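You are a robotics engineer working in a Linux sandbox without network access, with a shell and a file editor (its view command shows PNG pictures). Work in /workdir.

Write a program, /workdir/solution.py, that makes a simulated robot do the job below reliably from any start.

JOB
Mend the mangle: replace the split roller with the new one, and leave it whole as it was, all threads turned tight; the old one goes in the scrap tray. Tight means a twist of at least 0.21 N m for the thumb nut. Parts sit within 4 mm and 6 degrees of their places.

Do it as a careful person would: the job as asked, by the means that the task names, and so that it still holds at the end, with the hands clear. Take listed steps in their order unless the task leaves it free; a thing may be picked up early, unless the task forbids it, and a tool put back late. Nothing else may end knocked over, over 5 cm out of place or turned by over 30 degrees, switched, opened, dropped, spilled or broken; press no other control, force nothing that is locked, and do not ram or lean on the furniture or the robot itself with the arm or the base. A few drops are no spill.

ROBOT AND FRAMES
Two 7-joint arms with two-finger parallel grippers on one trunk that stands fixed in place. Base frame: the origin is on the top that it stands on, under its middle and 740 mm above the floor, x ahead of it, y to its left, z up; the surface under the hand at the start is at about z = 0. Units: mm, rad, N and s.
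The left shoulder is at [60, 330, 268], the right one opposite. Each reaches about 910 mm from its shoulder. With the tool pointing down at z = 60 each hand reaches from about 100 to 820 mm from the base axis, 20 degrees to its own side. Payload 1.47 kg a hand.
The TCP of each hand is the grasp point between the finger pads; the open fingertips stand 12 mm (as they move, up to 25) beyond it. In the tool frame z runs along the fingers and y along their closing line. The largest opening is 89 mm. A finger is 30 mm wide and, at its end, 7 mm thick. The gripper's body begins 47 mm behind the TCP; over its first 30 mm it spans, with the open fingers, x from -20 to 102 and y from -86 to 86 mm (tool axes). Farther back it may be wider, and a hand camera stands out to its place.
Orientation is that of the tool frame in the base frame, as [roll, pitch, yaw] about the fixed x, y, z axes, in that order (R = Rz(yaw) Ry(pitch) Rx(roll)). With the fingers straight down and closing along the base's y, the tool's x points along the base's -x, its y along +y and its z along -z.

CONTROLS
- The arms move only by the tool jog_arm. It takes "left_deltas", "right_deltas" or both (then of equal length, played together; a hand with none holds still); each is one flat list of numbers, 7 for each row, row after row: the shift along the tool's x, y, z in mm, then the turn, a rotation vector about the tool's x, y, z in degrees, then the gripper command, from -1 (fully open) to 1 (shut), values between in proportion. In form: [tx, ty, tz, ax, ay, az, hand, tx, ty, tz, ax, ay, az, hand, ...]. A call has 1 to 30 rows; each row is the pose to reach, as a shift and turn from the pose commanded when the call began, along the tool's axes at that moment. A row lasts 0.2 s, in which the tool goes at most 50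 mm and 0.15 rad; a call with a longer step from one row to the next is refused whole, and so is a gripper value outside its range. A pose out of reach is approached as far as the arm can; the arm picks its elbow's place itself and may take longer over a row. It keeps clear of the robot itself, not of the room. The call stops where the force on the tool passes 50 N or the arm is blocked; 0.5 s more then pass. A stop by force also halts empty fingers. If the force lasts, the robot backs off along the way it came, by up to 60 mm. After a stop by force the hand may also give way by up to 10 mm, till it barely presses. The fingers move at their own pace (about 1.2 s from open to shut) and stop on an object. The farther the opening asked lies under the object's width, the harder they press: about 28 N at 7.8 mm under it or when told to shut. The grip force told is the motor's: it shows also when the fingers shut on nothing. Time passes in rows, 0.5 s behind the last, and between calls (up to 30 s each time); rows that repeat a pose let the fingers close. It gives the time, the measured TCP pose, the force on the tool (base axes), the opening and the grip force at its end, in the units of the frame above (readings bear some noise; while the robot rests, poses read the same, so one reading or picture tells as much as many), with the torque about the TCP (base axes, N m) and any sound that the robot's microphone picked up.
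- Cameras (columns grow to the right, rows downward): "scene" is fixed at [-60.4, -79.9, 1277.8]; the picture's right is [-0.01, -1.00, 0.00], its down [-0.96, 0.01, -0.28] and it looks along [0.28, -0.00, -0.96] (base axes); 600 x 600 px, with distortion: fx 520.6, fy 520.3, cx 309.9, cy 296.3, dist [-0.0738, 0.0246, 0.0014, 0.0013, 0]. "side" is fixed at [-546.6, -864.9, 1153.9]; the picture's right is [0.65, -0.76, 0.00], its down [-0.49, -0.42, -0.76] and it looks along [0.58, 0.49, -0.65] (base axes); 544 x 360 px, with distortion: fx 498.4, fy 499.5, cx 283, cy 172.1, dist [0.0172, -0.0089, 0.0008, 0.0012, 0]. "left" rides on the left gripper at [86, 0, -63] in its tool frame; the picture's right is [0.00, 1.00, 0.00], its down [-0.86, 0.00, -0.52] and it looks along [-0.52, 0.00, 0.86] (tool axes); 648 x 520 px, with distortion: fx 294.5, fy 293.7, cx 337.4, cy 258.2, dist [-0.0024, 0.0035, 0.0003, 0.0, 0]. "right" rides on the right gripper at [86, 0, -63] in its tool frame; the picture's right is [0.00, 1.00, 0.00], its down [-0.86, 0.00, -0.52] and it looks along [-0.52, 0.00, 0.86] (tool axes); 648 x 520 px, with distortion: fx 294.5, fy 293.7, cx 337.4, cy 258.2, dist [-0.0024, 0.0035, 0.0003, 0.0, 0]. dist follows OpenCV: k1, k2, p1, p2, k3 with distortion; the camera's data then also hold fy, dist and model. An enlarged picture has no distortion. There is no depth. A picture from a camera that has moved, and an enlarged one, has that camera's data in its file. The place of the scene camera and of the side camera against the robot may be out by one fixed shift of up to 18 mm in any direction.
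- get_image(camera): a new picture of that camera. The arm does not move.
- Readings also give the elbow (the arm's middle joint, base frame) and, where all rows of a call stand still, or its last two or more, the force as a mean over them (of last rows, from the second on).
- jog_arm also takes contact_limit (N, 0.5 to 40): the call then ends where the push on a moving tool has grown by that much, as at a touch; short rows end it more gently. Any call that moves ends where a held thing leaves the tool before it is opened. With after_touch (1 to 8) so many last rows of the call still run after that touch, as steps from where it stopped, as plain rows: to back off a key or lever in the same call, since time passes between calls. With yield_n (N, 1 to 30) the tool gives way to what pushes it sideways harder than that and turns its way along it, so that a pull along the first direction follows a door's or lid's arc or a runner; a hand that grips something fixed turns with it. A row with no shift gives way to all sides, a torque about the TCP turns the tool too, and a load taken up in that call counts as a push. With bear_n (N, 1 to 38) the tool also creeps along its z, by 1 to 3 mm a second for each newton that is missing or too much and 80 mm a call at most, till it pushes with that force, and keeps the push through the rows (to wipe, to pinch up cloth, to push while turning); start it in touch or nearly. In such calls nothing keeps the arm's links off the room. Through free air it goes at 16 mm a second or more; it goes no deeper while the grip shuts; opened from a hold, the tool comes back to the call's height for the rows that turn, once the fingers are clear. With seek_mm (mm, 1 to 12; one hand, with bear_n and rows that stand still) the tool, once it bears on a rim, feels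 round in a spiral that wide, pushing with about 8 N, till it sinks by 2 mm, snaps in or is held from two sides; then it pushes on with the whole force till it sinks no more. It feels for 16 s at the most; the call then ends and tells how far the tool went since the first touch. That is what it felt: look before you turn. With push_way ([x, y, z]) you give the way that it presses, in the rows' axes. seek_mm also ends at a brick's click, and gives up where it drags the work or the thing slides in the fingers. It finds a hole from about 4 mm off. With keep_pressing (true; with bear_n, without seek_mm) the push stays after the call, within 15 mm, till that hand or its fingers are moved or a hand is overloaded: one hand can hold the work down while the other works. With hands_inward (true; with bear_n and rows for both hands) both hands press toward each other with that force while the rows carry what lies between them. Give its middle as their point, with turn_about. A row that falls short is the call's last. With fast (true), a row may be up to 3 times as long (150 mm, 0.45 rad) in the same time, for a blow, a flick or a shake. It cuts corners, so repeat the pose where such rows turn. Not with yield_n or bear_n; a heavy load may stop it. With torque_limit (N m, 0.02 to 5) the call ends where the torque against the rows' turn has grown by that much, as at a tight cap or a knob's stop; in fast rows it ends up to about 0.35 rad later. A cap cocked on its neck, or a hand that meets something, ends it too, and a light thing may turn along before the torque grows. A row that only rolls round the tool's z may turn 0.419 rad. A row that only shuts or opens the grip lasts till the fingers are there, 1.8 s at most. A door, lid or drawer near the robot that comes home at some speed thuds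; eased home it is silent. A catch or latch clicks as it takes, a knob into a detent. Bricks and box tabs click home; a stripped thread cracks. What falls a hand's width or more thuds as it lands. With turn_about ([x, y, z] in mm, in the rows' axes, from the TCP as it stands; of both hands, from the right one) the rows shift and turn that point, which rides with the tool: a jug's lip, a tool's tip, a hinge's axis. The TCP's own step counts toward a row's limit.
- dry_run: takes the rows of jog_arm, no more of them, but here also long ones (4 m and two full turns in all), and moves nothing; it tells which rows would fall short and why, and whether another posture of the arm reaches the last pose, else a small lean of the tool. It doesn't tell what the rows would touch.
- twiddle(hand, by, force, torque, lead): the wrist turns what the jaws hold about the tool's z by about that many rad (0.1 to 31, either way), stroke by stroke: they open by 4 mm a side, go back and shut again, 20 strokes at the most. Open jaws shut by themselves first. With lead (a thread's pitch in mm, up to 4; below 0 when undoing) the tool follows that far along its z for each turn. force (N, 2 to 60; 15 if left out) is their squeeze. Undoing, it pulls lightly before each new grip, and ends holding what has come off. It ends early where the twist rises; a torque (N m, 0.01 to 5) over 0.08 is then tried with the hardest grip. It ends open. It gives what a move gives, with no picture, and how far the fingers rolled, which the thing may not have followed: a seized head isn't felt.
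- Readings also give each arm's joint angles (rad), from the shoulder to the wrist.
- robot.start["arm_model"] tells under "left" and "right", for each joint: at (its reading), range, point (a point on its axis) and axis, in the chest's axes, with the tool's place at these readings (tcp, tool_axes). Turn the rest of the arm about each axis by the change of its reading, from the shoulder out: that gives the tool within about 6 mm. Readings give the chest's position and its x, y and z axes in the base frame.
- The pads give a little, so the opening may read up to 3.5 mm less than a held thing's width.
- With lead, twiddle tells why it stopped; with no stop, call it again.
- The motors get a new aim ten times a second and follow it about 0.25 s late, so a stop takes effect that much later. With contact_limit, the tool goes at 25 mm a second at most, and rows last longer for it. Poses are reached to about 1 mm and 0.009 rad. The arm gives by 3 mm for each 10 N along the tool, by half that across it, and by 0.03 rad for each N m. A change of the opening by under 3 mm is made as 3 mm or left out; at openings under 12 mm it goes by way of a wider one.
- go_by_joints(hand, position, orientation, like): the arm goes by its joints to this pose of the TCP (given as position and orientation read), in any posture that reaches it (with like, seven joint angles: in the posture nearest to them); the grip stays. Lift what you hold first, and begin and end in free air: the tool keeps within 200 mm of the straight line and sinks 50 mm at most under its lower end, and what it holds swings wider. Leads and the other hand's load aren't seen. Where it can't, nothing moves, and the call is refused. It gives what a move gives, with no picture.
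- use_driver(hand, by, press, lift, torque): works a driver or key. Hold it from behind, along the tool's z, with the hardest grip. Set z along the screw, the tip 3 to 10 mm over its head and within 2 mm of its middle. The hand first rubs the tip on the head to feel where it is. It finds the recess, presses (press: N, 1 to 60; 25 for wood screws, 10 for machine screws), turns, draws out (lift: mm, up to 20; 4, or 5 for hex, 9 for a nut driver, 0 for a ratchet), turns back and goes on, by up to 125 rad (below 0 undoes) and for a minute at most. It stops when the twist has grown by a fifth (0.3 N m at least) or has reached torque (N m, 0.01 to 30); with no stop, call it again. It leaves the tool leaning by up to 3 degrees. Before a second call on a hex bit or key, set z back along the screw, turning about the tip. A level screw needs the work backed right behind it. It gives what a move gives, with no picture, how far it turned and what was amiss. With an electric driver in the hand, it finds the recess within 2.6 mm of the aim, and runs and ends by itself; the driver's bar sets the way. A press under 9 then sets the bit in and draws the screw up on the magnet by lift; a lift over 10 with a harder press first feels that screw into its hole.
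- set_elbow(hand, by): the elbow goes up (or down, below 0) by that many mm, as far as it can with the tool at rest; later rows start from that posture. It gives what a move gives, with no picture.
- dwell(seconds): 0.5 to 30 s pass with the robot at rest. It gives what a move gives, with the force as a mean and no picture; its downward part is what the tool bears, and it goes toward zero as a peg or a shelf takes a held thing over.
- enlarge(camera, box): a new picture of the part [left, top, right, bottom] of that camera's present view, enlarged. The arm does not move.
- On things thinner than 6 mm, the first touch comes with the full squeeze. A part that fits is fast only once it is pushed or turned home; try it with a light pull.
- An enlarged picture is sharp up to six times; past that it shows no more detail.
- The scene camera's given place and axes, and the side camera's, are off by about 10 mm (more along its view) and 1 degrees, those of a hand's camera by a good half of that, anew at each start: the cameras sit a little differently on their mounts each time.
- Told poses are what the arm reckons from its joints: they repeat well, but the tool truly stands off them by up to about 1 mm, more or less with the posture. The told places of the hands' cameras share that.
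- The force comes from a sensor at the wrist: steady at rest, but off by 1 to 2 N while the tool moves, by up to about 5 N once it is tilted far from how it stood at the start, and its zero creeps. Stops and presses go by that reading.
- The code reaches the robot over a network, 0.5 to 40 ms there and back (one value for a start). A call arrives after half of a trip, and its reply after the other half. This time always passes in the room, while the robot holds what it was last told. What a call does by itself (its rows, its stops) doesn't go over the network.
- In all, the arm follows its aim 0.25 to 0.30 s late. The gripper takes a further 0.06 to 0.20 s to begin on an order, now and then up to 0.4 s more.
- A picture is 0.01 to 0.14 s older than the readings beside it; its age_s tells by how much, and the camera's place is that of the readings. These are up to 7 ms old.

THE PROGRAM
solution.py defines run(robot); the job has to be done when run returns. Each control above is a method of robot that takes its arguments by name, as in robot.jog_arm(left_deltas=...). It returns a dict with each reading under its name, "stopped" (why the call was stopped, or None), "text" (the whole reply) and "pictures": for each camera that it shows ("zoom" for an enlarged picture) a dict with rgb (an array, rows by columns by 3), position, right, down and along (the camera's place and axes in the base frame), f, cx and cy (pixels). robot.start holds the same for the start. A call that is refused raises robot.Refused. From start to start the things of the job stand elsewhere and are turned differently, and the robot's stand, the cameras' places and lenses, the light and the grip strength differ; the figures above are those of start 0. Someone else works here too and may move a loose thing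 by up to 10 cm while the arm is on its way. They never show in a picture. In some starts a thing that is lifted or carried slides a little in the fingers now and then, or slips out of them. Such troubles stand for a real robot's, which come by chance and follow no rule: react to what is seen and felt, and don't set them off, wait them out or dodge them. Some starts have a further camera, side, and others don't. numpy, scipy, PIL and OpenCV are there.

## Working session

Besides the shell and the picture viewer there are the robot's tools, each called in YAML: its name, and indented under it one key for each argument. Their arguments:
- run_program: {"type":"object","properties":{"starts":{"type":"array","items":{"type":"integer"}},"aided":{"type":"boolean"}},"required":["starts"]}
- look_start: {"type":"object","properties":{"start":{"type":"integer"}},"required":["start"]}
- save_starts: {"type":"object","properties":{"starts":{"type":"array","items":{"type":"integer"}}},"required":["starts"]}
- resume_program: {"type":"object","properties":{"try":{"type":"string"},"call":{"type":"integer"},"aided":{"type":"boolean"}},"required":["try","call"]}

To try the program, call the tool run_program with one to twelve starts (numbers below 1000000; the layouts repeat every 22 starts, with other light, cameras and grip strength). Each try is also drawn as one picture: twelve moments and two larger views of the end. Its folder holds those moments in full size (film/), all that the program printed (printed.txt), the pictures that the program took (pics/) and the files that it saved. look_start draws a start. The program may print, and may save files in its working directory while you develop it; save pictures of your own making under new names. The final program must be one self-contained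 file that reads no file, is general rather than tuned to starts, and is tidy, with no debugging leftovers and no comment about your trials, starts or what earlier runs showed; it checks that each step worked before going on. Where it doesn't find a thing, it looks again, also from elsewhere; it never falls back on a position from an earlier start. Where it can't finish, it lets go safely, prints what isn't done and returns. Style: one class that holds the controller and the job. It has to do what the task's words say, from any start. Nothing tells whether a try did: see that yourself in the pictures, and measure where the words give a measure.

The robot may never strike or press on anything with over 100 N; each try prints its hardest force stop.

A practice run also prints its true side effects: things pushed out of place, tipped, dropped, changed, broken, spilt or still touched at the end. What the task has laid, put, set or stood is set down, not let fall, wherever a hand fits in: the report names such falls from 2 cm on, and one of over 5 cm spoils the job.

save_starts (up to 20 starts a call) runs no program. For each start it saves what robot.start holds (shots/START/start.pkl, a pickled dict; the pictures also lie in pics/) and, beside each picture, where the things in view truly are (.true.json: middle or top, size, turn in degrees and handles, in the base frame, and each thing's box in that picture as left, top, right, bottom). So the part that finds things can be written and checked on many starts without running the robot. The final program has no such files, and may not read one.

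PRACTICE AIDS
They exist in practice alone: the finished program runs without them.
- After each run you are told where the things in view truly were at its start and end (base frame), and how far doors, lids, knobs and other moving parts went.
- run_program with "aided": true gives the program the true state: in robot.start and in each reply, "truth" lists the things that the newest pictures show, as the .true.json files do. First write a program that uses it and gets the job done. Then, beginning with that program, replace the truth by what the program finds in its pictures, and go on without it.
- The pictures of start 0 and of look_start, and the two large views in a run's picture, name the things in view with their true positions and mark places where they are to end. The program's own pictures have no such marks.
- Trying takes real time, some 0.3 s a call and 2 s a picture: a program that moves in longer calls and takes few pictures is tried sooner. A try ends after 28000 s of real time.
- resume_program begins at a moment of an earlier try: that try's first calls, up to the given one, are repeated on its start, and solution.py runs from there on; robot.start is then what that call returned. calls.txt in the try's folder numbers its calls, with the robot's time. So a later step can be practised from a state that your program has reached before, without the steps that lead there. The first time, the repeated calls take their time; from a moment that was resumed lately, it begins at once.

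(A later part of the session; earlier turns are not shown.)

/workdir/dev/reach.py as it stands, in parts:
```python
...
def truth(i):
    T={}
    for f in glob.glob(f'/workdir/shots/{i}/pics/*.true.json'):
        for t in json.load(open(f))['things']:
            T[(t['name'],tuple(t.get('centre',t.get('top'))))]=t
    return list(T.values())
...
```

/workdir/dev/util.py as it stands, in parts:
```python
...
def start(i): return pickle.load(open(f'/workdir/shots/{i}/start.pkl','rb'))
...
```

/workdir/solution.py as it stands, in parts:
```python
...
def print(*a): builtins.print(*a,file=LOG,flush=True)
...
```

```bash
cd /workdir; cat dev/models0.py dev/fitdims.py dev/kin0.py dev/base.py dev/util.py dev/reach.py
```

```text
import sys; sys.path.insert(0,'/workdir/dev')
for f in ('00_head','10_solids','30_vision'): exec(open(f'/workdir/src/{f}.py').read())
from util import loadpic, start
np.set_printoptions(precision=2,suppress=True,linewidth=200)
P0=dict(bz=10,pi=111,po=129,fw=60,nw=32,nz=120,sl=6,cv=3,cu=2,cz=4,co=2,rl=100,cr=15,cl=109,ar=5,rz=128.6,
        ei=101,bw=18,hr=4.5,nh=223,nc=8,nb=3.2,ww=5.5,wl=9.5,fi=13.5,fo=15.5,fz=152,wz=178,iz=178,iw=15,tw=45,tz=40,tt=56,
        sw=5,sh=14,cx=8,cb=186,s2=85,s3=45,lt=2.5)
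def frame(p):
    p=Record(**p); S=[box((-140,140),(-70,70),(0,p.bz))]
    for e in (1,-1):
        xs=(e*p.pi,e*p.po)
        S.append(solid([(x,s*y,z) for x in xs for s in(1,-1) for y,z in((p.fw,p.bz),(p.nw+(p.fw-p.nw)*(p.nz-79)/(p.nz-p.bz),79))]))
        for s in (1,-1):
            S.append(solid([(x,s*y,z) for x in xs for y,z in((p.sl,79),(p.nw+(p.fw-p.nw)*(p.nz-79)/(p.nz-p.bz),79),(p.nw,p.nz),(p.sl,p.nz))]))
            S.append(solid([(x,s*y,z) for x in xs for y in(p.sl,p.nw) for z in(p.nz,202-p.cz)]+[(x,s*y,202) for x in(e*(p.pi+p.cu),e*(p.po-p.cu)) for y in(p.sl+p.cv,p.nw-p.co)]))
        S.append(rod(3,(202,234),at=(120*e,20*e),sides=16))
    S.append(solid([(x,y,z) for x in(-p.pi,p.pi) for y,z in((-p.tw,p.tz),(p.tw,p.tz),(0,p.tt))]))
    S.append(rod(22,(-p.rl,p.rl),axis=0,at=(0,85)))
    return shape(S,5)
def roller(p):
    p=Record(**p); return shape([rod(22,(-p.rl,p.rl),axis=0),rod(p.cr,(-p.cl,p.cl),axis=0),rod(p.ar,(-136,136),axis=0,sides=16)],4)
def bar(p):
    p=Record(**p); return shape([box((-p.ei,p.ei),(-p.bw,p.bw),(0,16))]+[box((e*p.ei,e*139),(-33,33),(0,16)) for e in(1,-1)],3,bores=[(120*e,20*e,16,p.hr,1) for e in(1,-1)])
def nut(p):
    p=Record(**p); return shape([rod(15,(p.nh-218,17)),rod(p.nc,(0,p.nh-218))],2,bores=[(0,0,17,p.nb,1)])
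def block(p):
    p=Record(**p); return shape([box((-p.wl,p.wl),(-p.ww,p.ww),(0,p.wz-134)),box((-p.fi,-p.wl),(-p.iw,p.iw),(p.fz-134,p.iz-134)),box((p.wl,p.fo),(-15,15),(p.fz-134,52))],1.5)
def draw(view,items,scale=2,crop=None):
    im=cv2.resize(view.rgb,None,fx=scale,fy=scale,interpolation=cv2.INTER_CUBIC)
    for i,(f,T) in enumerate(items):
        e=visible_edges(view,f,T,items[:i]+items[i+1:])
        for q,o in zip(e.pixels,e.outline): cv2.circle(im,tuple(int(v) for v in np.rint(((q+0.5)*scale-0.5)*16)),14,(255,0,0) if o else (255,0,255),-1,cv2.LINE_AA,4)
    if crop: im=im[int(crop[1]*scale):int(crop[3]*scale),int(crop[0]*scale):int(crop[2]*scale)]
    return im
def sheet(ims,cols,path='/workdir/pics/m.png'):
    h=max(i.shape[0] for i in ims); w=max(i.shape[1] for i in ims); ims=[np.pad(i,((0,h-i.shape[0]),(0,w-i.shape[1]),(0,0))) for i in ims]
    while len(ims)%cols: ims.append(ims[0]*0)
    cv2.imwrite(path,np.vstack([np.hstack(ims[i:i+cols]) for i in range(0,len(ims),cols)])[:,:,::-1])
def scene(p,names):
    L=[(frame(p),np.eye(4))]
    if 'r' in names: L.append((roller(p),shift(z=p['rz'])))
    if 'A' in names: L.append((block(p),shift(120,0,134)))
    if 'B' in names: L.append((block(p),upright(-120,0,134,math.pi)))
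    if 't' in names: L.append((bar(p),shift(z=202)))
    if 'n' in names: L+= [(nut(p),shift(120*e,20*e,218)) for e in(1,-1)]
    return L
def merge(L):
    S=[]
    for f,T in L:
        for b in f.solids:
            n=b.planes[:,:3]@T[:3,:3].T
            S.append(Record(planes=np.c_[n,b.planes[:,3]-n@T[:3,3]],middle=moved(T,b.middle),radius=b.radius))
    return Record(solids=S,points=np.concatenate([moved(T,f.points) for f,T in L]),tangents=np.concatenate([f.tangents@T[:3,:3].T for f,T in L]),normals=np.concatenate([f.normals@T[:3,:3].T for f,T in L]),sharp=np.concatenate([f.sharp for f,T in L]))
def rectify(views,T,o,ex,ey,xr,yr,s=8,step=10):
    xs=np.arange(xr[0],xr[1],1/s); ys=np.arange(yr[1],yr[0],-1/s)
    G=moved(T,np.array(o)+xs[None,:,None]*np.array(ex)+ys[:,None,None]*np.array(ey)); out=np.zeros(G.shape[:2]+(3,),np.uint8)
    for v in views:
        px=project(v,G)[0].astype(np.float32); ok=in_picture(v,G); out[ok]=cv2.remap(v.rgb,px,None,cv2.INTER_CUBIC)[ok]
    ov=out.copy()
    for x in range(int(math.ceil(xr[0]/step))*step,int(xr[1]),step): cv2.line(ov,(int((x-xr[0])*s),0),(int((x-xr[0])*s),out.shape[0]),(255,0,0),1); cv2.putText(out,str(x),(int((x-xr[0])*s)+2,12),0,0.45,(255,0,0))
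    for y in range(int(math.ceil(yr[0]/step))*step,int(yr[1]),step): cv2.line(ov,(0,int((yr[1]-y)*s)),(out.shape[1],int((yr[1]-y)*s)),(255,0,0),1); cv2.putText(out,str(y),(2,int((yr[1]-y)*s)-2),0,0.45,(255,0,0))
    return cv2.addWeighted(out,0.65,ov,0.35,0)
exec(open('/workdir/dev/models0.py').read())
import pickle, functools
P0.update(pi=112,po=128,cv=2.5,cu=1.5,cz=3.5,co=2,be=2.5,me=1.5,fi=14.5,fo=14.5,fz=153,ke=0.5,tw=42,tz=42,sw=5.5,sr=3,nr=15,ow=15,cb=185.7,ct=200.6,cx=11,arch=12.3,sx=105)
def frame(p):
    p=Record(**p); S=[box((-140,140),(-70,70),(0,p.bz),ease=p.be)]
    for e in (1,-1):
        xs=(e*p.pi,e*p.po); m=p.nw+(p.fw-p.nw)*(p.nz-79)/(p.nz-p.bz)
        S.append(solid([(x,s*y,z) for x in xs for s in(1,-1) for y,z in((p.fw,p.bz),(m,79))]))
        for s in (1,-1):
            S.append(solid([(x,s*y,z) for x in xs for y,z in((p.sl,79),(m,79),(p.nw,p.nz),(p.sl,p.nz))]))
            S.append(solid([(x,s*y,z) for x in xs for y in(p.sl,p.nw) for z in(p.nz,202-p.cz)]+[(x,s*y,202) for x in(e*(p.pi+p.cu),e*(p.po-p.cu)) for y in(p.sl+p.cv,p.nw-p.co)]))
        S.append(rod(p.sr,(202,234),at=(120*e,20*e),sides=16))
    S.append(solid([(x,y,z) for x in(-p.pi,p.pi) for y,z in((-p.tw,p.tz),(p.tw,p.tz),(0,p.tt))]))
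    S.append(rod(22,(-p.rl,p.rl),axis=0,at=(0,85)))
    return shape(S,4)
def bar(p):
    p=Record(**p); return shape([box((-p.ei-3,p.ei+3),(-p.bw,p.bw),(0,16),ease=p.me)]+[box((e*p.ei,e*139),(-33,33),(0,16)) for e in(1,-1)],3,bores=[(120*e,20*e,16,p.hr,1) for e in(1,-1)])
def nut(p):
    p=Record(**p); return shape([rod(p.nr,(p.nh-218,17)),rod(p.nc,(0,p.nh-218))],2,bores=[(0,0,17,p.nb,1)])
def block(p):
    p=Record(**p); return shape([box((-p.wl,p.wl),(-p.ww,p.ww),(0,p.wz-134),ease=p.ke),box((-p.fi,-p.wl),(-p.iw,p.iw),(p.fz-134,p.iz-134),ease=p.ke),box((p.wl,p.fo),(-p.ow,p.ow),(p.fz-134,52),ease=p.ke)],1.5)
def spring(p):
    p=Record(**p); under=lambda x: p.arch*max(0,1-(x/p.sx)**2)
    st=[-128,-p.sx,-80,-62,-45,-28,-11,11,28,45,62,80,p.sx,128]
    S=[solid([(x,y,under(x)+z) for x in(a,b) for y in(-p.sw,p.sw) for z in(0,3+3*(abs(a+b)<160)+3*(abs(a+b)<90))]) for a,b in zip(st,st[1:]) if a+b]
    return shape(S+[box((-p.cx,p.cx),(-7.5,7.5),(p.cb-178,p.ct-178),ease=0.5)],2.5)
def fingers(w):
    tip=-30+math.sqrt(55**2-(w/2-9)**2); S=[]
    for s in(1,-1):
        S+=[box((-16.5,16.5),(s*(w/2-0.7),s*(w/2+8.5)),(tip-30,tip+1)),box((-17,17),(s*(w/2-0.7),s*(w/2+15)),(tip-62,tip-20)),box((-20,20),(s*(w/2-4),s*(w/2+30)),(tip-85,tip-48))]
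    return shape(S,2)
MOUNT=np.eye(4); MOUNT[:3,:3]=Rotation.from_matrix(np.array([[0,1,0],[-0.856,0,-0.517],[-0.517,0,0.856]]).T).as_matrix(); MOUNT[:3,3]=86,0,-63
M=upright(482.3,-113.7,0,15*DEG)
L=[('003',['005_right'],'rABstn',89),('003',['007_right'],'rABstn',89),('003',['010_right'],'rABstn',89),('003',['018_left'],'rABstn',89),('004',['012_left'],'rABstn',89),('004',['014_left','015_zoom','016_zoom','017_zoom'],'rABstn',89),('004',['024_right','025_zoom'],'rABstn',89),
('005',['003_right'],'rABstn',53),('005',['006_right'],'rABstn',53),('007',['065_right'],'rABs',40),('007',['068_right'],'rABs',15),('007',['080_right','081_zoom'],'rAB',50),('007',['083_right','084_zoom'],'rAB',50),('007',['086_right'],'rAB',50),('007',['089_right'],'rAB',50),('008',['125_right'],'r',70),
('008',['102_right','103_zoom'],'b',50),('008',['105_right','106_zoom'],'b',50),('008',['108_right','109_zoom'],'b',50),('007',['077_right'],'S',40),('007',['062_right'],'T',60)]
FN=dict(frame=frame,bar=bar,nut=nut,block=block,spring=spring,roller=roller)
def items(sh,p,n):
    if n in 'bST': return [(sh[{'b':'block','S':'spring','T':'bar'}[n]],np.eye(4))]
    L=[(sh['frame'],np.eye(4))]
    if 'r' in n: L.append((sh['roller'],shift(z=p['rz'])))
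    if 'A' in n: L+=[(sh['block'],shift(120,0,134)),(sh['block'],upright(-120,0,134,math.pi))]
    if 's' in n: L.append((sh['spring'],shift(z=178)))
    if 't' in n: L+=[(sh['bar'],shift(z=202))]+[(sh['nut'],shift(120*e,20*e,218)) for e in(1,-1)]
    return L
ER={'right':pose_of([4.3,-4.2,8.7,-.004,-.002,-.0115]),'left':pose_of([1.1,.1,-6.8,.005,0,-.009])}
G=[]
for run,fs,n,w in L:
    V=[view_of(loadpic(f'/workdir/runs/{run}_start16/pics/{f}.png')) for f in fs]; h=fs[0].split('_')[1]
    for v in V: v.pose=v.told@ER[h]; v.covers=[(fingers(w),v.told@inverse(MOUNT))]
    T={'b':upright(369,30,0,-90*DEG),'S':upright(559,80,0,0),'T':upright(561,-369,0,0)}.get(n,M)
    G.append(Record(V=V,n=n,T=T,h=h,w=w,name=fs[0]))
def score(sh,p,key):
    s=0
    for g in G:
        it=items(sh,p,g.n)
        for i,(f,T) in enumerate(it):
            if f is not sh[key]: continue
            for v in g.V:
                e=visible_edges(v,f,g.T@T,[(a,g.T@b) for a,b in it[:i]+it[i+1:]])
                if not len(e.index): continue
                o,st=edge_peaks(edge_profiles(v,e,5)); gr=max(1,(v.lens[0,0]/300)**.7)
                s+=((np.clip((st-2)/8,0,1)*np.exp(-.5*(o/gr/.7)**2)).max(1)-.4)@np.where(e.outline,1,.4)
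    return s
K=dict(frame=dict(bz=1,pi=.3,po=.3,fw=1,nw=.4,nz=3,sl=.3,cv=.4,cu=.4,cz=.5,co=.5,be=.6,tw=1.5,tz=2,sr=.15),roller=dict(rl=.5,cr=.5,cl=.5,ar=.3),bar=dict(ei=.3,bw=.2,hr=.25,me=.5),nut=dict(nh=.3,nc=.5,nb=.2,nr=.1),block=dict(ww=.15,wl=.15,fi=.15,fo=.15,fz=.4,wz=.25,iz=.25,iw=.2,ow=.15,ke=.15),spring=dict(sw=.12,arch=.2,sx=1.5,cx=.2,cb=.2,ct=.2))
if __name__=='__main__':
  p=dict(P0)
  for rnd in range(3):
    sh={k:f(p) for k,f in FN.items()}
    for g in G:
        r=fit_pose(g.V,merge(items(sh,p,g.n)),g.T,[1.5,1.5,1.5,.004,.004,.004] if len(g.n)>1 or g.n=='r' else [1.5,1.5,.7,.003,.003,.02],sweep=rnd==0); g.T=r.pose; g.share=r.share
    print([round(g.share,2) for g in G])
    for key,ks in K.items():
        for k,st in ks.items():
            c=[p[k]+st*d/(1+rnd*.5) for d in(0,-2,-1,1,2) if p[k]+st*d>0.05]; sc=[]
            for x in c:
                q=dict(p); q[k]=x; sc.append(score({**sh,key:FN[key](q)},q,key))
            p[k]=c[int(np.argmax(sc))]; sh[key]=FN[key](p)
    print({k:round(p[k],2) for ks in K.values() for k in ks},flush=True)
  pickle.dump((p,[g.T for g in G]),open('/workdir/dev/dims.pkl','wb'))
import pickle, numpy as np
from scipy.spatial.transform import Rotation as Rot
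np.set_printoptions(precision=2,suppress=True,linewidth=200)
M,D=pickle.load(open('/workdir/runs/010_start16/kin.pkl','rb'))
m=M['left']; at=np.array(m['at']); P=np.array(m['point'])+[0,0,268]; A=np.array(m['axis']); A/=np.linalg.norm(A,axis=1)[:,None]
def fk(q):
    R=np.eye(3); t=np.zeros(3); pts=[]; ax=[]
    for i in range(7):
        pts.append(R@P[i]+t); ax.append(R@A[i])
        r=Rot.from_rotvec(A[i]*(q[i]-at[i])).as_matrix(); t=t+R@(P[i]-r@P[i]); R=R@r
    p=R@(np.array(m['tcp'])+[0,0,268])+t; Rt=R@np.array(m['tool_axes']).T
    pts=np.array(pts); ax=np.array(ax)
    return p,Rt,np.vstack([np.cross(ax,p-pts).T/300,ax.T]),pts,ax
if __name__=='__main__':
  print(fk(np.zeros(7))[3],fk(np.zeros(7))[4],fk(np.zeros(7))[:2])
  for d in D:
    q=np.array(d['q0']); p0,R0=fk(q)[:2]; p1,R1=d['m']; rv=Rot.from_matrix(R1@R0.T).as_rotvec()
    for s in list(np.linspace(0,1,60))+[1,1]:
        p,R,J=fk(q)[:3]; e=np.r_[(p0+(p1-p0)*s-p)/300,Rot.from_matrix(Rot.from_rotvec(rv*s).as_matrix()@R0@R.T).as_rotvec()]
        q=q+np.linalg.pinv(J)@e
    print(np.round(p1),round(np.degrees(np.arctan2(R1[1,0],R1[0,0]))),np.array(d['q1']),'pinv err',(q-d['q1'])[[0,1,2,6]],'%.1f'%d['dt'],'BODY' if 'meet' in d['text'] else '')
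import math, numpy as np, cv2
from scipy.spatial.transform import Rotation as Rot

def down(yaw):
    """Tool pointing down, its x axis at this heading (deg)."""
    a=math.radians(yaw); x=np.array([math.cos(a),math.sin(a),0]); z=np.array([0,0,-1.0])
    return np.column_stack([x,np.cross(z,x),z])

class B:
    def __init__(s,robot):
        s.r=robot; s.last=robot.start
        s.cmd={h:s.meas(h) for h in('left','right')}
        s.g={h:1-2*min(robot.start[h+'_width'],89)/89 for h in('left','right')}
        s.g={h:(-1 if v<-0.97 else v) for h,v in s.g.items()}
    def meas(s,h):
        return np.array(s.last[h+'_position'],float),Rot.from_euler('xyz',s.last[h+'_orientation']).as_matrix()
    def rows(s,h,p,R,g,step=40,ang=0.13,hold=0):
        p0,R0=s.cmd[h]
        d=R0.T@(np.array(p,float)-p0); rv=Rot.from_matrix(R0.T@R).as_rotvec()
        n=max(1,math.ceil(np.linalg.norm(d)/step),math.ceil(np.linalg.norm(rv)/ang))
        rows=[[*(d*i/n),*np.degrees(rv*i/n),g] for i in range(1,n+1)]
        return rows+[rows[-1]]*hold
    def move(s,h,p=None,R=None,g=None,step=40,hold=0,**kw):
        p=s.cmd[h][0] if p is None else np.array(p,float); R=s.cmd[h][1] if R is None else R
        if g is not None: s.g[h]=g
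        rows=s.rows(h,p,R,s.g[h],step,hold=hold)
        if len(rows)>30:
            p0,R0=s.cmd[h]; rv=Rot.from_matrix(R0.T@R).as_rotvec()
            s.move(h,(p0+p)/2,R0@Rot.from_rotvec(rv/2).as_matrix(),step=step,**kw)
            return s.move(h,p,R,step=step,hold=hold,**kw)
        s.last=s.r.jog_arm(**{h+'_deltas':[float(v) for r in rows for v in r]},**kw)
        pm,Rm=s.meas(h)
        if s.last['stopped'] or np.linalg.norm(pm-p)>3 or kw: 
            print('move',h,np.round(p,1),'->',brief(s.last,h)[:700])
            s.cmd[h]=(pm,Rm)
        else: s.cmd[h]=(p,R)
        return s.last
    def look(s,h,cam_pos,target,yaw):
        """camera of hand h at cam_pos looking at target; yaw: heading of picture's up."""
        al=np.array(target,float)-cam_pos; al/=np.linalg.norm(al)
        up=np.array([math.cos(math.radians(yaw)),math.sin(math.radians(yaw)),0]) if yaw is not None else np.array([0,0,1.])
        dn=-(up-al*(up@al)); dn/=np.linalg.norm(dn); rt=np.cross(dn,al)
        C=np.column_stack([rt,dn,al]); Ct=np.array([[0,1,0],[-0.856,0,-0.517],[-0.517,0,0.856]]).T
        R=Rot.from_matrix(C@Ct.T).as_matrix()
        return s.move(h,np.array(cam_pos)-R@np.array([86,0,-63.]),R)
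def brief(r,h):
    skip=('left' if h=='right' else 'right','chest',h+'_elbow',h+'_orient',h+'_joint',h+' joints allow','stops so')
    return ' | '.join(l for l in r['text'].split('\n') if not l.startswith(skip))
def tr(r,names):
    return [(t['name'],t.get('centre'),t['yaw'],t.get('tilt'),t.get('foot_top_z')) for t in r.get('truth',[]) if t['name'] in names]
def G(w): return 1-2*w/89
import pickle, json, glob, numpy as np, cv2
def start(i): return pickle.load(open(f'/workdir/shots/{i}/start.pkl','rb'))
def loadpic(path):
    d=json.load(open(path.replace('.png','.json')))
    d={k:(np.array(v,float) if isinstance(v,list) else v) for k,v in d.items()}
    d['rgb']=cv2.imread(path)[:,:,::-1].copy(); return d
def proj(p,X):
    R=np.array([p['right'],p['down'],p['along']]); Y=(np.atleast_2d(X)-p['position'])@R.T
    K=np.array([[p['f'],0,p['cx']],[0,p.get('fy',p['f']),p['cy']],[0,0,1]])
    return cv2.projectPoints(Y.astype(float),np.zeros(3),np.zeros(3),K,np.array(p.get('dist',np.zeros(5)),float))[0][:,0]
import pickle, json, glob, numpy as np
def truth(i):
    T={}
    for f in glob.glob(f'/workdir/shots/{i}/pics/*.true.json'):
        for t in json.load(open(f))['things']:
            T[(t['name'],tuple(t.get('centre',t.get('top'))))]=t
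    return list(T.values())
if __name__=='__main__':
  for i in range(22):
    T=truth(i); s=''
    for n in ('thumb nut','mangle frame','new roller','scrap'):
        for t in T:
            if t['name']==n:
                c=t.get('centre',t.get('top')); s+=' %s L%3d R%3d P%3d |'%(n[-5:],np.hypot(c[0]-60,c[1]-330),np.hypot(c[0]-60,c[1]+330),np.hypot(c[0],c[1]))
    print('%2d'%i,s, [(t['name'][-6:],t['centre'][:2],t['yaw'],t['tilt'],t['foot_top_z']) for t in T if t['name'] in('new roller',) and t['centre'][2]!=34])
```

```bash
cd /workdir; cat dev/mont.py; python3 -c "
import sys; sys.path.insert(0,'dev')
from reach import truth
import json
for t in truth(0): print(json.dumps(t))
"; python3 dev/mont.py pics/m.png 6 330 $(for i in $(seq 0 21); do ls shots/$i/pics/*scene.png; done); ls shots/0/pics; cat shots/0/pics/000_left.json
```

```text
import sys, cv2, numpy as np
out=sys.argv[1]; cols=int(sys.argv[2]); h=int(sys.argv[3]); fs=sys.argv[4:]
ims=[]
for f in fs:
    im=cv2.imread(f); s=h/im.shape[0]; im=cv2.resize(im,None,fx=s,fy=s,interpolation=cv2.INTER_AREA if s<1 else cv2.INTER_CUBIC)
    cv2.putText(im,'/'.join(f.split('/')[-3:]).replace('pics/','')[-30:],(3,14),0,0.45,(0,255,255),1); ims.append(im)
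w=max(i.shape[1] for i in ims); ims=[np.pad(i,((0,h-i.shape[0]),(0,w-i.shape[1]),(0,0))) for i in ims]
while len(ims)%cols: ims.append(np.zeros_like(ims[0]))
cv2.imwrite(out,np.vstack([np.hstack(ims[i:i+cols]) for i in range(0,len(ims),cols)]))
{"name": "mangle frame", "centre": [151.0, 39.0, 117.0], "size": [280.0, 140.0, 234.0], "yaw": -86.0, "tilt": 0, "foot_top_z": [0.0, 234.0], "box": [160, -12, 391, 31]}
{"name": "crank roller", "centre": [153.0, 9.0, 64.0], "size": [334.0, 44.0, 85.0], "yaw": -86.0, "tilt": 0, "foot_top_z": [22.0, 107.0]}
{"name": "new roller", "centre": [300.0, -400.0, 34.0], "size": [272.0, 44.0, 44.0], "yaw": 0.0, "tilt": 0, "foot_top_z": [12.0, 56.0], "box": [-2, 82, 39, 185]}
{"name": "bearing block", "centre": [143.0, 159.0, 160.0], "size": [29.0, 30.0, 52.0], "yaw": 94.0, "tilt": 0, "foot_top_z": [134.0, 186.0]}
{"name": "bearing block", "centre": [158.0, -80.0, 160.0], "size": [29.0, 30.0, 52.0], "yaw": -86.0, "tilt": 0, "foot_top_z": [134.0, 186.0]}
{"name": "leaf spring", "centre": [151.0, 39.0, 190.0], "size": [256.0, 15.0, 22.0], "yaw": -86.0, "tilt": 0, "foot_top_z": [178.0, 201.0]}
{"name": "top bar", "centre": [151.0, 39.0, 210.0], "size": [278.0, 66.0, 16.0], "yaw": -86.0, "tilt": 0, "foot_top_z": [202.0, 218.0]}
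{"name": "thumb nut", "centre": [122.0, 158.0, 227.0], "size": [30.0, 30.0, 17.0], "yaw": -86.0, "tilt": 0, "foot_top_z": [218.0, 235.0]}
{"name": "thumb nut", "centre": [179.0, -79.0, 227.0], "size": [30.0, 30.0, 17.0], "yaw": -86.0, "tilt": 0, "foot_top_z": [218.0, 235.0]}
{"name": "split roller", "centre": [151.0, 39.0, 129.0], "size": [272.0, 44.0, 44.0], "yaw": -86.0, "tilt": 0, "foot_top_z": [107.0, 150.0]}
{"name": "scrap", "top": [345.0, 371.0, 4.0], "size": [104.0, 304.0], "yaw": -96.0}
000_left.json
000_left.png
000_left.true.json
000_right.json
000_right.png
000_right.true.json
000_scene.json
000_scene.png
000_scene.true.json
000_side.json
000_side.png
000_side.true.json
{"position": [287.7, 117.7, 520.1], "right": [0.002, 1.0, -0.0009], "down": [0.8555, -0.0013, 0.518], "along": [0.518, -0.0018, -0.8555], "f": 294.5, "cx": 337.4, "cy": 258.2, "fy": 293.7, "dist": [-0.0024, 0.0035, 0.0003, 0.0, 0], "model": "radial", "age_s": 0.043}
```

View /workdir/pics/m.png

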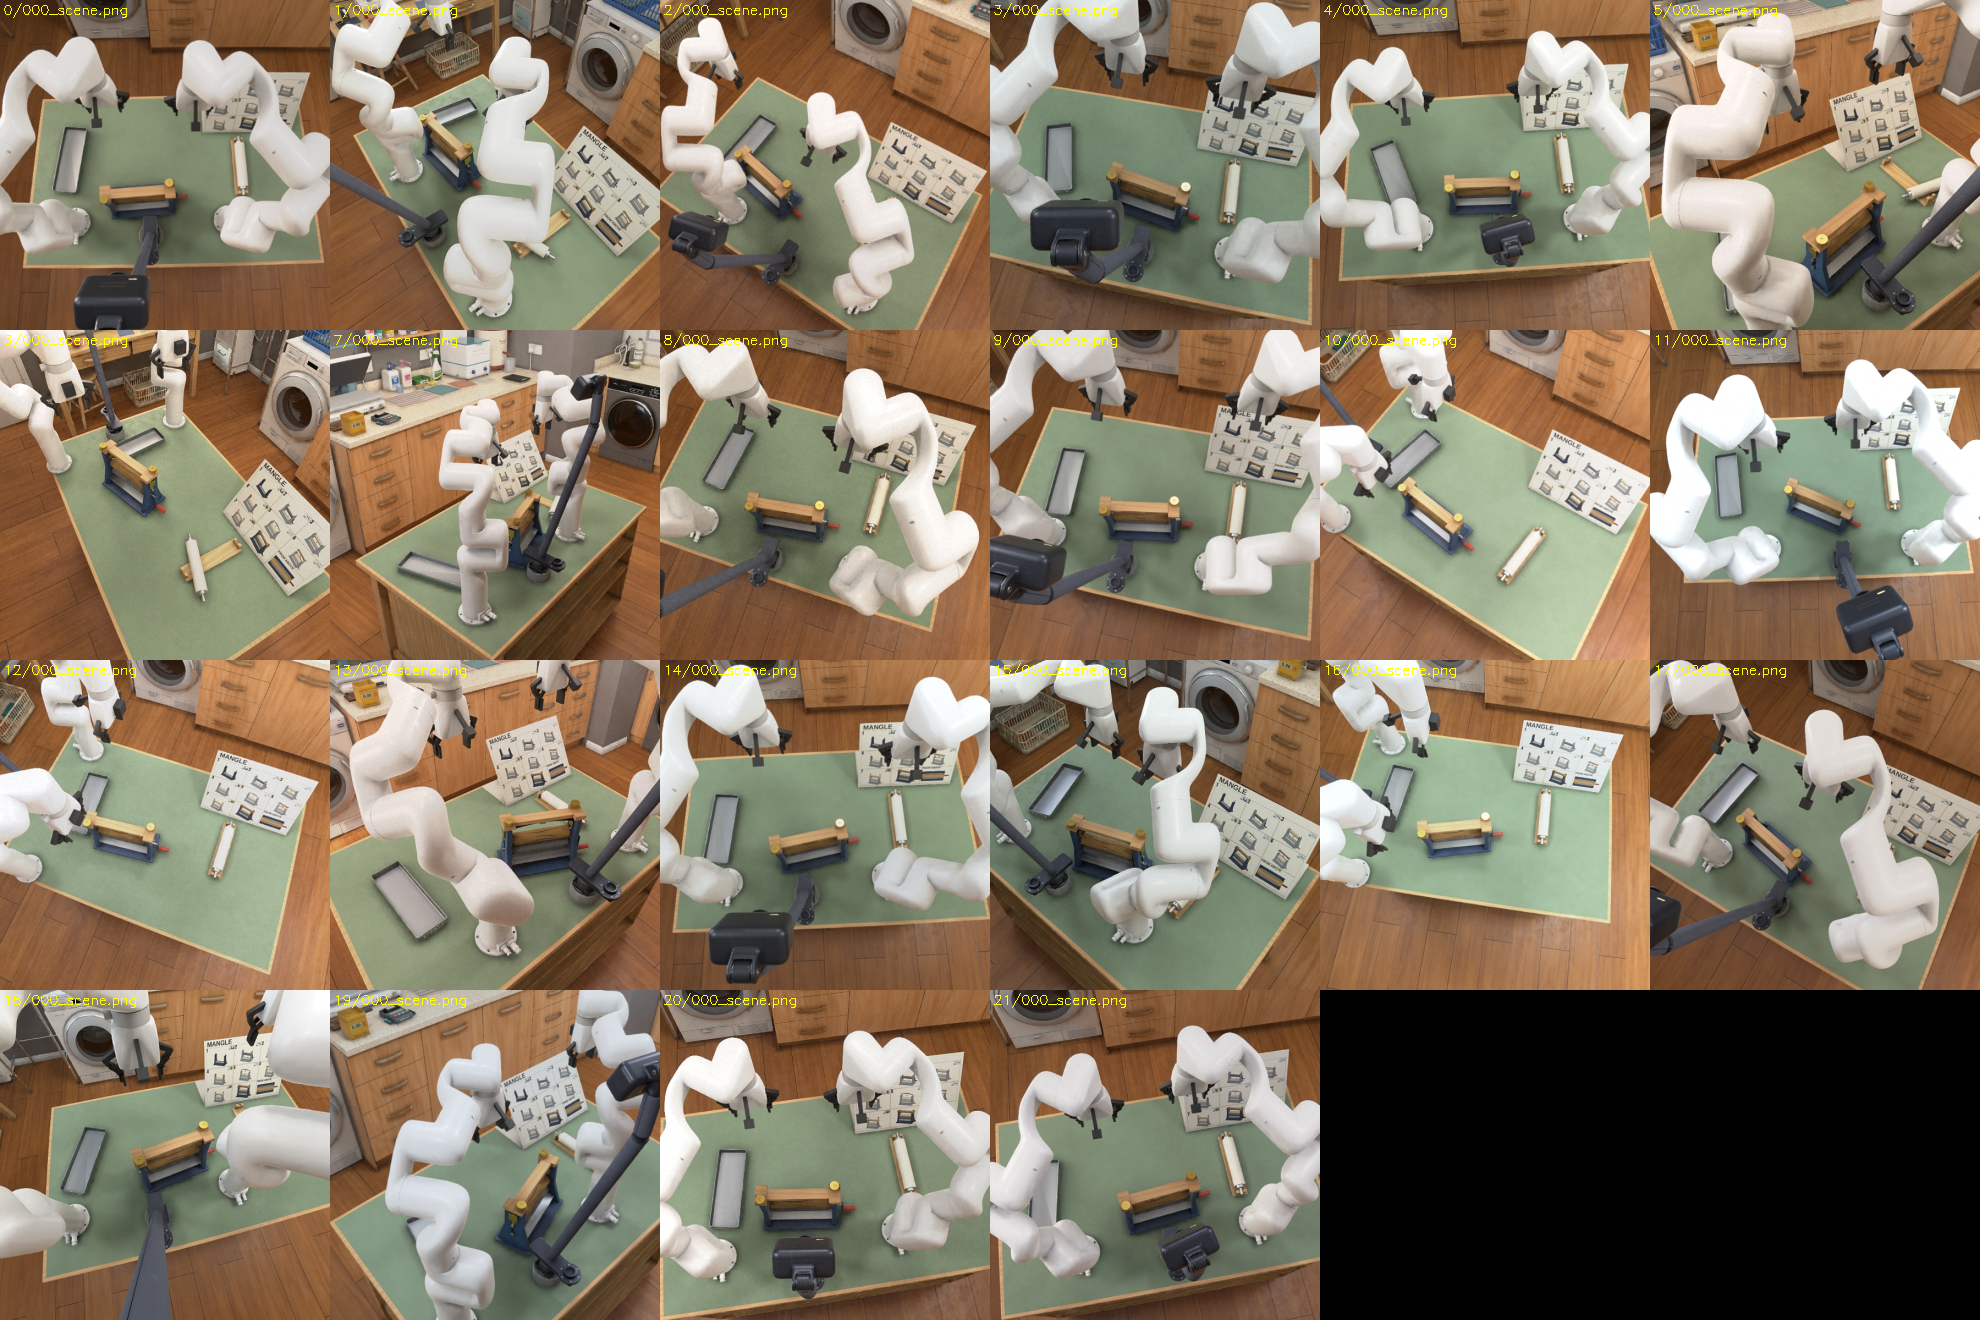

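```bash
cd /workdir; ls runs/009_start*/pics/*.png runs/010*/pics/*.png; python3 - <<'E'
import sys; sys.path.insert(0,'dev')
from util import *
from reach import truth
np.set_printoptions(precision=2,suppress=True,linewidth=200)
for i in range(22):
    s=start(i); T=truth(i)
    g=lambda n:[ (t.get('centre',t.get('top'))[:2],t['yaw']) for t in T if t['name']==n][:1]
    print(i,np.round(s['left_position']),np.round(s['left_orientation'],1),np.round(s['right_position']),np.round(s['right_orientation'],1),'M',g('mangle frame'),'T',g('scrap'),'R',g('new roller'),list(s['pictures']), sorted({t['name'] for t in T}-{'mangle frame','scrap','new roller','crank roller','bearing block','leaf spring','top bar','thumb nut','split roller'}))
print([k for k in s.keys()])
print(s['text'])
E
```

```text
runs/009_start0/pics/000_left.png
runs/009_start0/pics/000_right.png
runs/009_start0/pics/000_scene.png
runs/009_start0/pics/000_side.png
runs/009_start1/pics/000_left.png
runs/009_start1/pics/000_right.png
runs/009_start1/pics/000_scene.png
runs/009_start1/pics/000_side.png
runs/009_start2/pics/000_left.png
runs/009_start2/pics/000_right.png
runs/009_start2/pics/000_scene.png
runs/009_start2/pics/000_side.png
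runs/009_start7/pics/000_left.png
runs/009_start7/pics/000_right.png
runs/009_start7/pics/000_scene.png
runs/009_start7/pics/000_side.png
runs/010_start12/pics/000_left.png
runs/010_start12/pics/000_right.png
runs/010_start12/pics/000_scene.png
runs/010_start12/pics/000_side.png
runs/010_start12/pics/024_right.png
runs/010_start12/pics/028_right.png
runs/010_start12/pics/031_right.png
runs/010_start12/pics/041_right.png
runs/010_start12/pics/051_right.png
runs/010_start12/pics/058_right.png
runs/010_start12/pics/061_right.png
runs/010_start16/pics/000_left.png
runs/010_start16/pics/000_right.png
runs/010_start16/pics/000_scene.png
runs/010_start16/pics/000_side.png
0 [374. 116. 457.] [-3.1  0.   3.1] [ 360. -154.  451.] [3.1 0.  3.1] M [([151.0, 39.0], -86.0)] T [([345.0, 371.0], -96.0)] R [([300.0, -400.0], 0.0)] ['scene', 'right', 'left', 'side'] []
1 [375. 414. 488.] [3.1 0.  3.1] [391.  16. 395.] [3.1 0.  3.1] M [([237.0, 245.0], -83.0)] T [([370.0, 516.0], -97.0)] R [([273.0, -229.0], -72.0)] ['scene', 'right', 'left', 'side'] []
2 [409. 500. 421.] [3.1 0.  3.1] [320.  10. 459.] [ 3.1  0.  -3.1] M [([227.0, 246.0], -100.0)] T [([365.0, 474.0], -91.0)] R [([350.0, -250.0], 0.0)] ['scene', 'right', 'left', 'side'] ['scrap tray']
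3 [379.  97. 497.] [3.1 0.  3.1] [ 336. -201.  516.] [3.1 0.  3.1] M [([190.0, 4.0], -98.0)] T [([308.0, 412.0], -71.0)] R [([300.0, -300.0], 0.0)] ['scene', 'right', 'left', 'side'] []
4 [376. 271. 446.] [ 3.1  0.  -3.1] [ 372. -125.  482.] [-3.1  0.   3.1] M [([175.0, 55.0], -92.0)] T [([294.0, 433.0], -70.0)] R [([300.0, -300.0], 0.0)] ['scene', 'right', 'left', 'side'] []
5 [381.  89. 434.] [-3.1 -0.   3.1] [ 322. -222.  514.] [ 3.1  0.  -3.1] M [([168.0, 10.0], -79.0)] T [([317.0, 306.0], -106.0)] R [([216.0, -437.0], 83.0)] ['scene', 'right', 'left', 'side'] []
6 [362. 150. 522.] [ 3.1  0.  -3.1] [ 330. -210.  472.] [-3.1 -0.  -3.1] M [([396.0, -76.0], 20.0)] T [([143.0, 51.0], 5.0)] R [([850.0, -21.0], 160.0)] ['scene', 'right', 'left', 'side'] []
7 [318. -34. 395.] [ 3.1 -0.  -3.1] [ 341. -469.  424.] [-3.1 -0.  -3.1] M [([169.0, -98.0], -74.0)] T [([340.0, 275.0], -73.0)] R [([226.0, -475.0], -69.0)] ['scene', 'right', 'left', 'side'] ['mangle leaflet', 'roller rest']
8 [378. 102. 417.] [ 3.1  0.  -3.1] [ 327. -215.  480.] [3.1 0.  3.1] M [([176.0, -29.0], -82.0)] T [([367.0, 339.0], -95.0)] R [([350.0, -350.0], 0.0)] ['scene', 'right', 'left', 'side'] []
9 [383.  79. 470.] [-3.1  0.  -3.1] [ 434. -330.  470.] [ 3.1  0.  -3.1] M [([177.0, -35.0], -81.0)] T [([294.0, 338.0], -85.0)] R [([300.0, -400.0], 0.0)] ['scene', 'right', 'left', 'side'] ['mangle leaflet']
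10 [378. 106. 500.] [3.1 0.  3.1] [ 336. -202.  438.] [3.1 0.  3.1] M [([442.0, -121.0], -8.0)] T [([165.0, 62.0], -11.0)] R [([814.0, -61.0], 83.0)] ['scene', 'right', 'left', 'side'] []
11 [305. 246. 523.] [3.1 0.  3.1] [391. -19. 455.] [3.1 0.  3.1] M [([230.0, 90.0], -115.0)] T [([363.0, 516.0], -82.0)] R [([350.0, -250.0], 0.0)] ['scene', 'right', 'left', 'side'] []
12 [359. 158. 508.] [ 3.1  0.  -3.1] [ 358. -160.  423.] [-3.1  0.   3.1] M [([429.0, -61.0], 6.0)] T [([180.0, 50.0], 5.0)] R [([850.0, 50.0], 90.0)] ['scene', 'right', 'left', 'side'] []
13 [409. 216. 442.] [-3.1  0.   3.1] [ 370. -129.  508.] [-3.1  0.   3.1] M [([208.0, 19.0], -115.0)] T [([338.0, 480.0], -87.0)] R [([350.0, -250.0], 0.0)] ['scene', 'right', 'left', 'side'] []
14 [385.  72. 479.] [-3.1  0.  -3.1] [ 327. -330.  479.] [-3.1  0.  -3.1] M [([184.0, -27.0], -80.0)] T [([300.0, 367.0], -96.0)] R [([300.0, -400.0], 0.0)] ['scene', 'right', 'left', 'side'] []
15 [320.   0. 445.] [3.1 0.  3.1] [ 268. -285.  509.] [-3.1  0.   3.1] M [([190.0, -96.0], -70.0)] T [([318.0, 364.0], -71.0)] R [([300.0, -400.0], 0.0)] ['scene', 'right', 'left', 'side'] []
16 [385.  69. 482.] [3.1 0.  3.1] [ 321. -224.  435.] [ 3.1 -0.   3.1] M [([482.0, -114.0], 15.0)] T [([143.0, 45.0], -5.0)] R [([850.0, 50.0], 90.0)] ['scene', 'right', 'left', 'side'] []
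17 [367. 283. 432.] [ 3.1  0.  -3.1] [318. -44. 479.] [-3.1 -0.   3.1] M [([180.0, 107.0], -103.0)] T [([317.0, 445.0], -97.0)] R [([300.0, -300.0], 0.0)] ['scene', 'right', 'left', 'side'] []
18 [318. -41. 395.] [-3.1  0.   3.1] [ 334. -399.  448.] [-3.1  0.   3.1] M [([187.0, -98.0], -81.0)] T [([312.0, 268.0], -112.0)] R [([235.0, -461.0], -94.0)] ['scene', 'right', 'left', 'side'] []
19 [319. -25. 395.] [-3.1  0.   3.1] [ 377. -521.  420.] [-3.1  0.   3.1] M [([192.0, -105.0], -71.0)] T [([310.0, 217.0], -101.0)] R [([300.0, -500.0], 0.0)] ['scene', 'right', 'left', 'side'] ['mangle leaflet', 'roller rest']
20 [378. 104. 470.] [-3.1  0.   3.1] [ 344. -187.  479.] [3.1 0.  3.1] M [([185.0, 13.0], -98.0)] T [([312.0, 276.0], -100.0)] R [([300.0, -400.0], 0.0)] ['scene', 'right', 'left', 'side'] []
21 [353. 168. 465.] [-3.1  0.   3.1] [ 376. -110.  477.] [-3.1  0.   3.1] M [([175.0, 18.0], -84.0)] T [([294.0, 456.0], -97.0)] R [([300.0, -300.0], 0.0)] ['scene', 'right', 'left', 'side'] []
['stopped', 'text', 't', 'left_position', 'left_orientation', 'left_force', 'left_ft_torque', 'left_width', 'left_finger_force', 'left_joint angles', 'left_elbow', 'right_position', 'right_orientation', 'right_force', 'right_ft_torque', 'right_width', 'right_finger_force', 'right_joint angles', 'right_elbow', 'chest position', 'chest axes', 'pictures', 'arm_model']
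t: 0.0
left_position: [353.3, 168.0, 465.3]
left_orientation: [-3.141, 0.0, 3.14]
left_force: [0.0, 0.0, 0.0]
left_ft_torque: [0.0, 0.0, 0.0]
left_width: 88.8
left_finger_force: 0.2
left_joint angles: [1.016, -0.405, -0.349, 1.712, -0.14, 1.81, -2.484]
left_elbow: [38.0, 399.0, 557.1]
right_position: [376.1, -110.1, 477.0]
right_orientation: [-3.142, 0.0, 3.14]
right_force: [0.0, 0.0, 0.0]
right_ft_torque: [0.0, 0.0, 0.0]
right_width: 88.8
right_finger_force: 0.0
right_joint angles: [0.777, -0.195, -0.14, 1.518, -0.028, 1.815, -2.506]
right_elbow: [61.0, -339.0, 565.9]
chest position: [0.1, -0.0, 268.1]
chest axes: [[1.0, -0.0004, 0.0], [0.0004, 1.0, 0.0], [0.0, 0.0, 1.0]]
```

```bash
cd /workdir; python3 dev/mont.py pics/m.png 5 300 runs/009_start*/pics/*left.png runs/009_start*/pics/*right.png
```

```text
(no output)
```

View /workdir/pics/m.png

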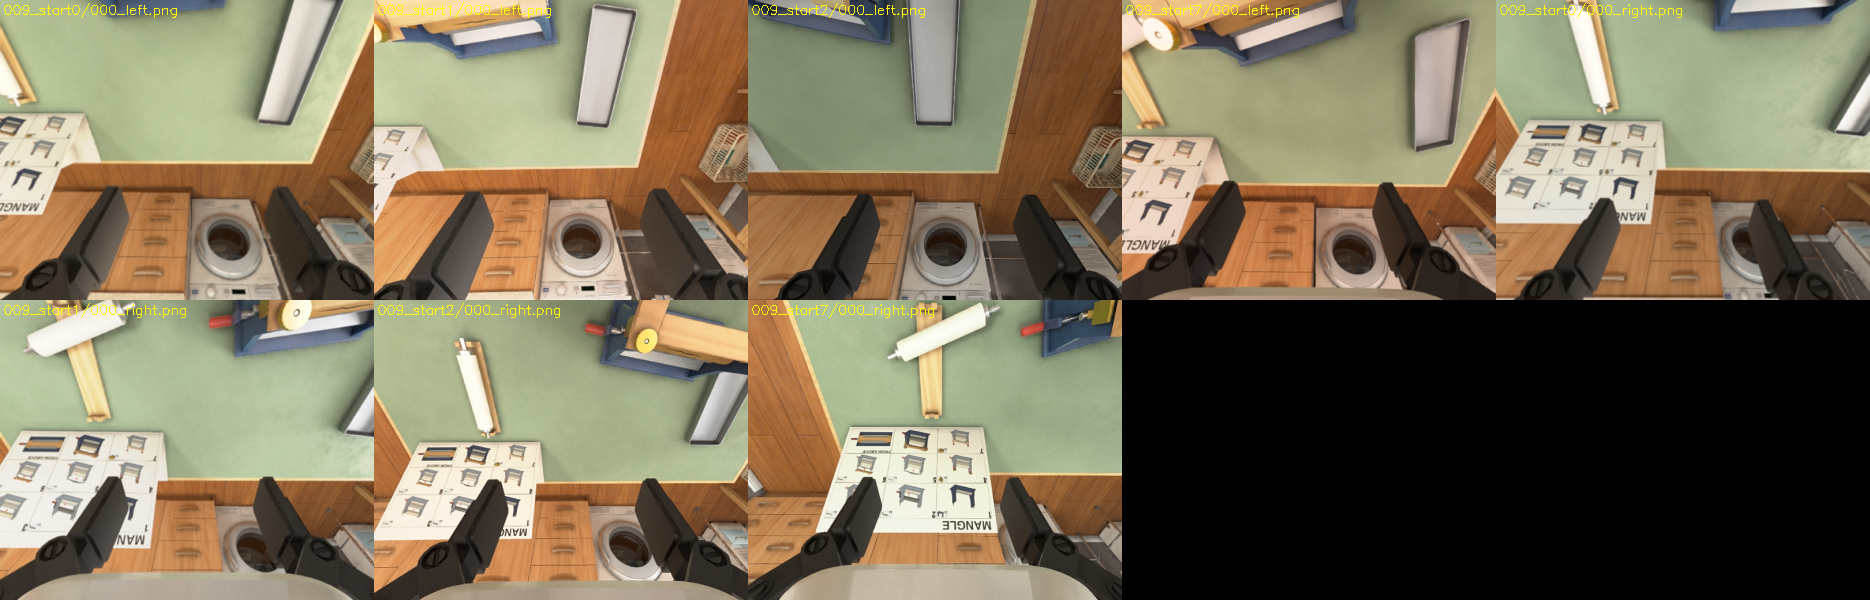

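```bash
cd /workdir; ls runs/008_start16 runs/008_start16/pics runs/004_start16/pics runs/003_start16/pics | tr '\n' ' '; python3 - <<'E'
import sys; sys.path.insert(0,'dev')
from reach import truth
import json
for i in (7,9,19,2):
  for t in truth(i):
    if t['name'] in('mangle leaflet','roller rest','scrap tray'): print(i,json.dumps(t))
E
python3 dev/mont.py pics/m.png 4 390 runs/010_start12/pics/0[2-6]*right.png runs/009_start7/pics/000_right.png
```

```text
runs/003_start16/pics: 000_left.json 000_left.png 000_right.json 000_right.png 000_scene.json 000_scene.png 000_side.json 000_side.png 001_zoom.json 001_zoom.png 005_right.json 005_right.png 007_right.json 007_right.png 010_right.json 010_right.png 013_right.json 013_right.png 016_left.json 016_left.png 018_left.json 018_left.png 019_zoom.json 019_zoom.png 020_zoom.json 020_zoom.png  runs/004_start16/pics: 000_left.json 000_left.png 000_right.json 000_right.png 000_scene.json 000_scene.png 000_side.json 000_side.png 001_zoom.json 001_zoom.png 002_zoom.json 002_zoom.png 003_zoom.json 003_zoom.png 004_zoom.json 004_zoom.png 005_zoom.json 005_zoom.png 006_zoom.json 006_zoom.png 012_left.json 012_left.png 014_left.json 014_left.png 015_zoom.json 015_zoom.png 016_zoom.json 016_zoom.png 017_zoom.json 017_zoom.png 024_right.json 024_right.png 025_zoom.json 025_zoom.png  runs/008_start16: calls.txt film film.png pics printed.txt solution.py  runs/008_start16/pics: 091_right.json 091_right.png 095_right.json 095_right.png 096_zoom.json 096_zoom.png 102_right.json 102_right.png 103_zoom.json 103_zoom.png 105_right.json 105_right.png 106_zoom.json 106_zoom.png 108_right.json 108_right.png 109_zoom.json 109_zoom.png 116_right.json 116_right.png 122_right.json 122_right.png 125_right.json 125_right.png 128_right.json 128_right.png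 130_right.json 130_right.png 7 {"name": "mangle leaflet", "centre": [564.0, -550.0, 133.0], "size": [420.0, 193.0, 265.0], "yaw": -90.0, "tilt": 0, "foot_top_z": [0.0, 265.0], "box": [-2, 237, 186, 440]}
7 {"name": "roller rest", "centre": [300.0, -500.0, 19.0], "size": [60.0, 260.0, 37.0], "yaw": -90.0, "tilt": 0, "foot_top_z": [0.0, 37.0], "box": [-2, 85, 77, 223]}
9 {"name": "mangle leaflet", "centre": [565.0, -450.0, 133.0], "size": [420.0, 193.0, 265.0], "yaw": -90.0, "tilt": 0, "foot_top_z": [0.0, 265.0], "box": [-2, 188, 194, 359]}
19 {"name": "mangle leaflet", "centre": [567.0, -556.0, 133.0], "size": [420.0, 193.0, 265.0], "yaw": -90.0, "tilt": 0, "foot_top_z": [0.0, 265.0], "box": [-2, 243, 189, 445]}
19 {"name": "roller rest", "centre": [300.0, -500.0, 19.0], "size": [60.0, 260.0, 37.0], "yaw": -90.0, "tilt": 0, "foot_top_z": [0.0, 37.0], "box": [-2, 54, 81, 230]}
2 {"name": "scrap tray", "centre": [365.0, 474.0, 15.0], "size": [110.0, 310.0, 30.0], "yaw": -91.0, "tilt": 0, "foot_top_z": [0.0, 30.0], "box": [273, -12, 368, 220]}
```

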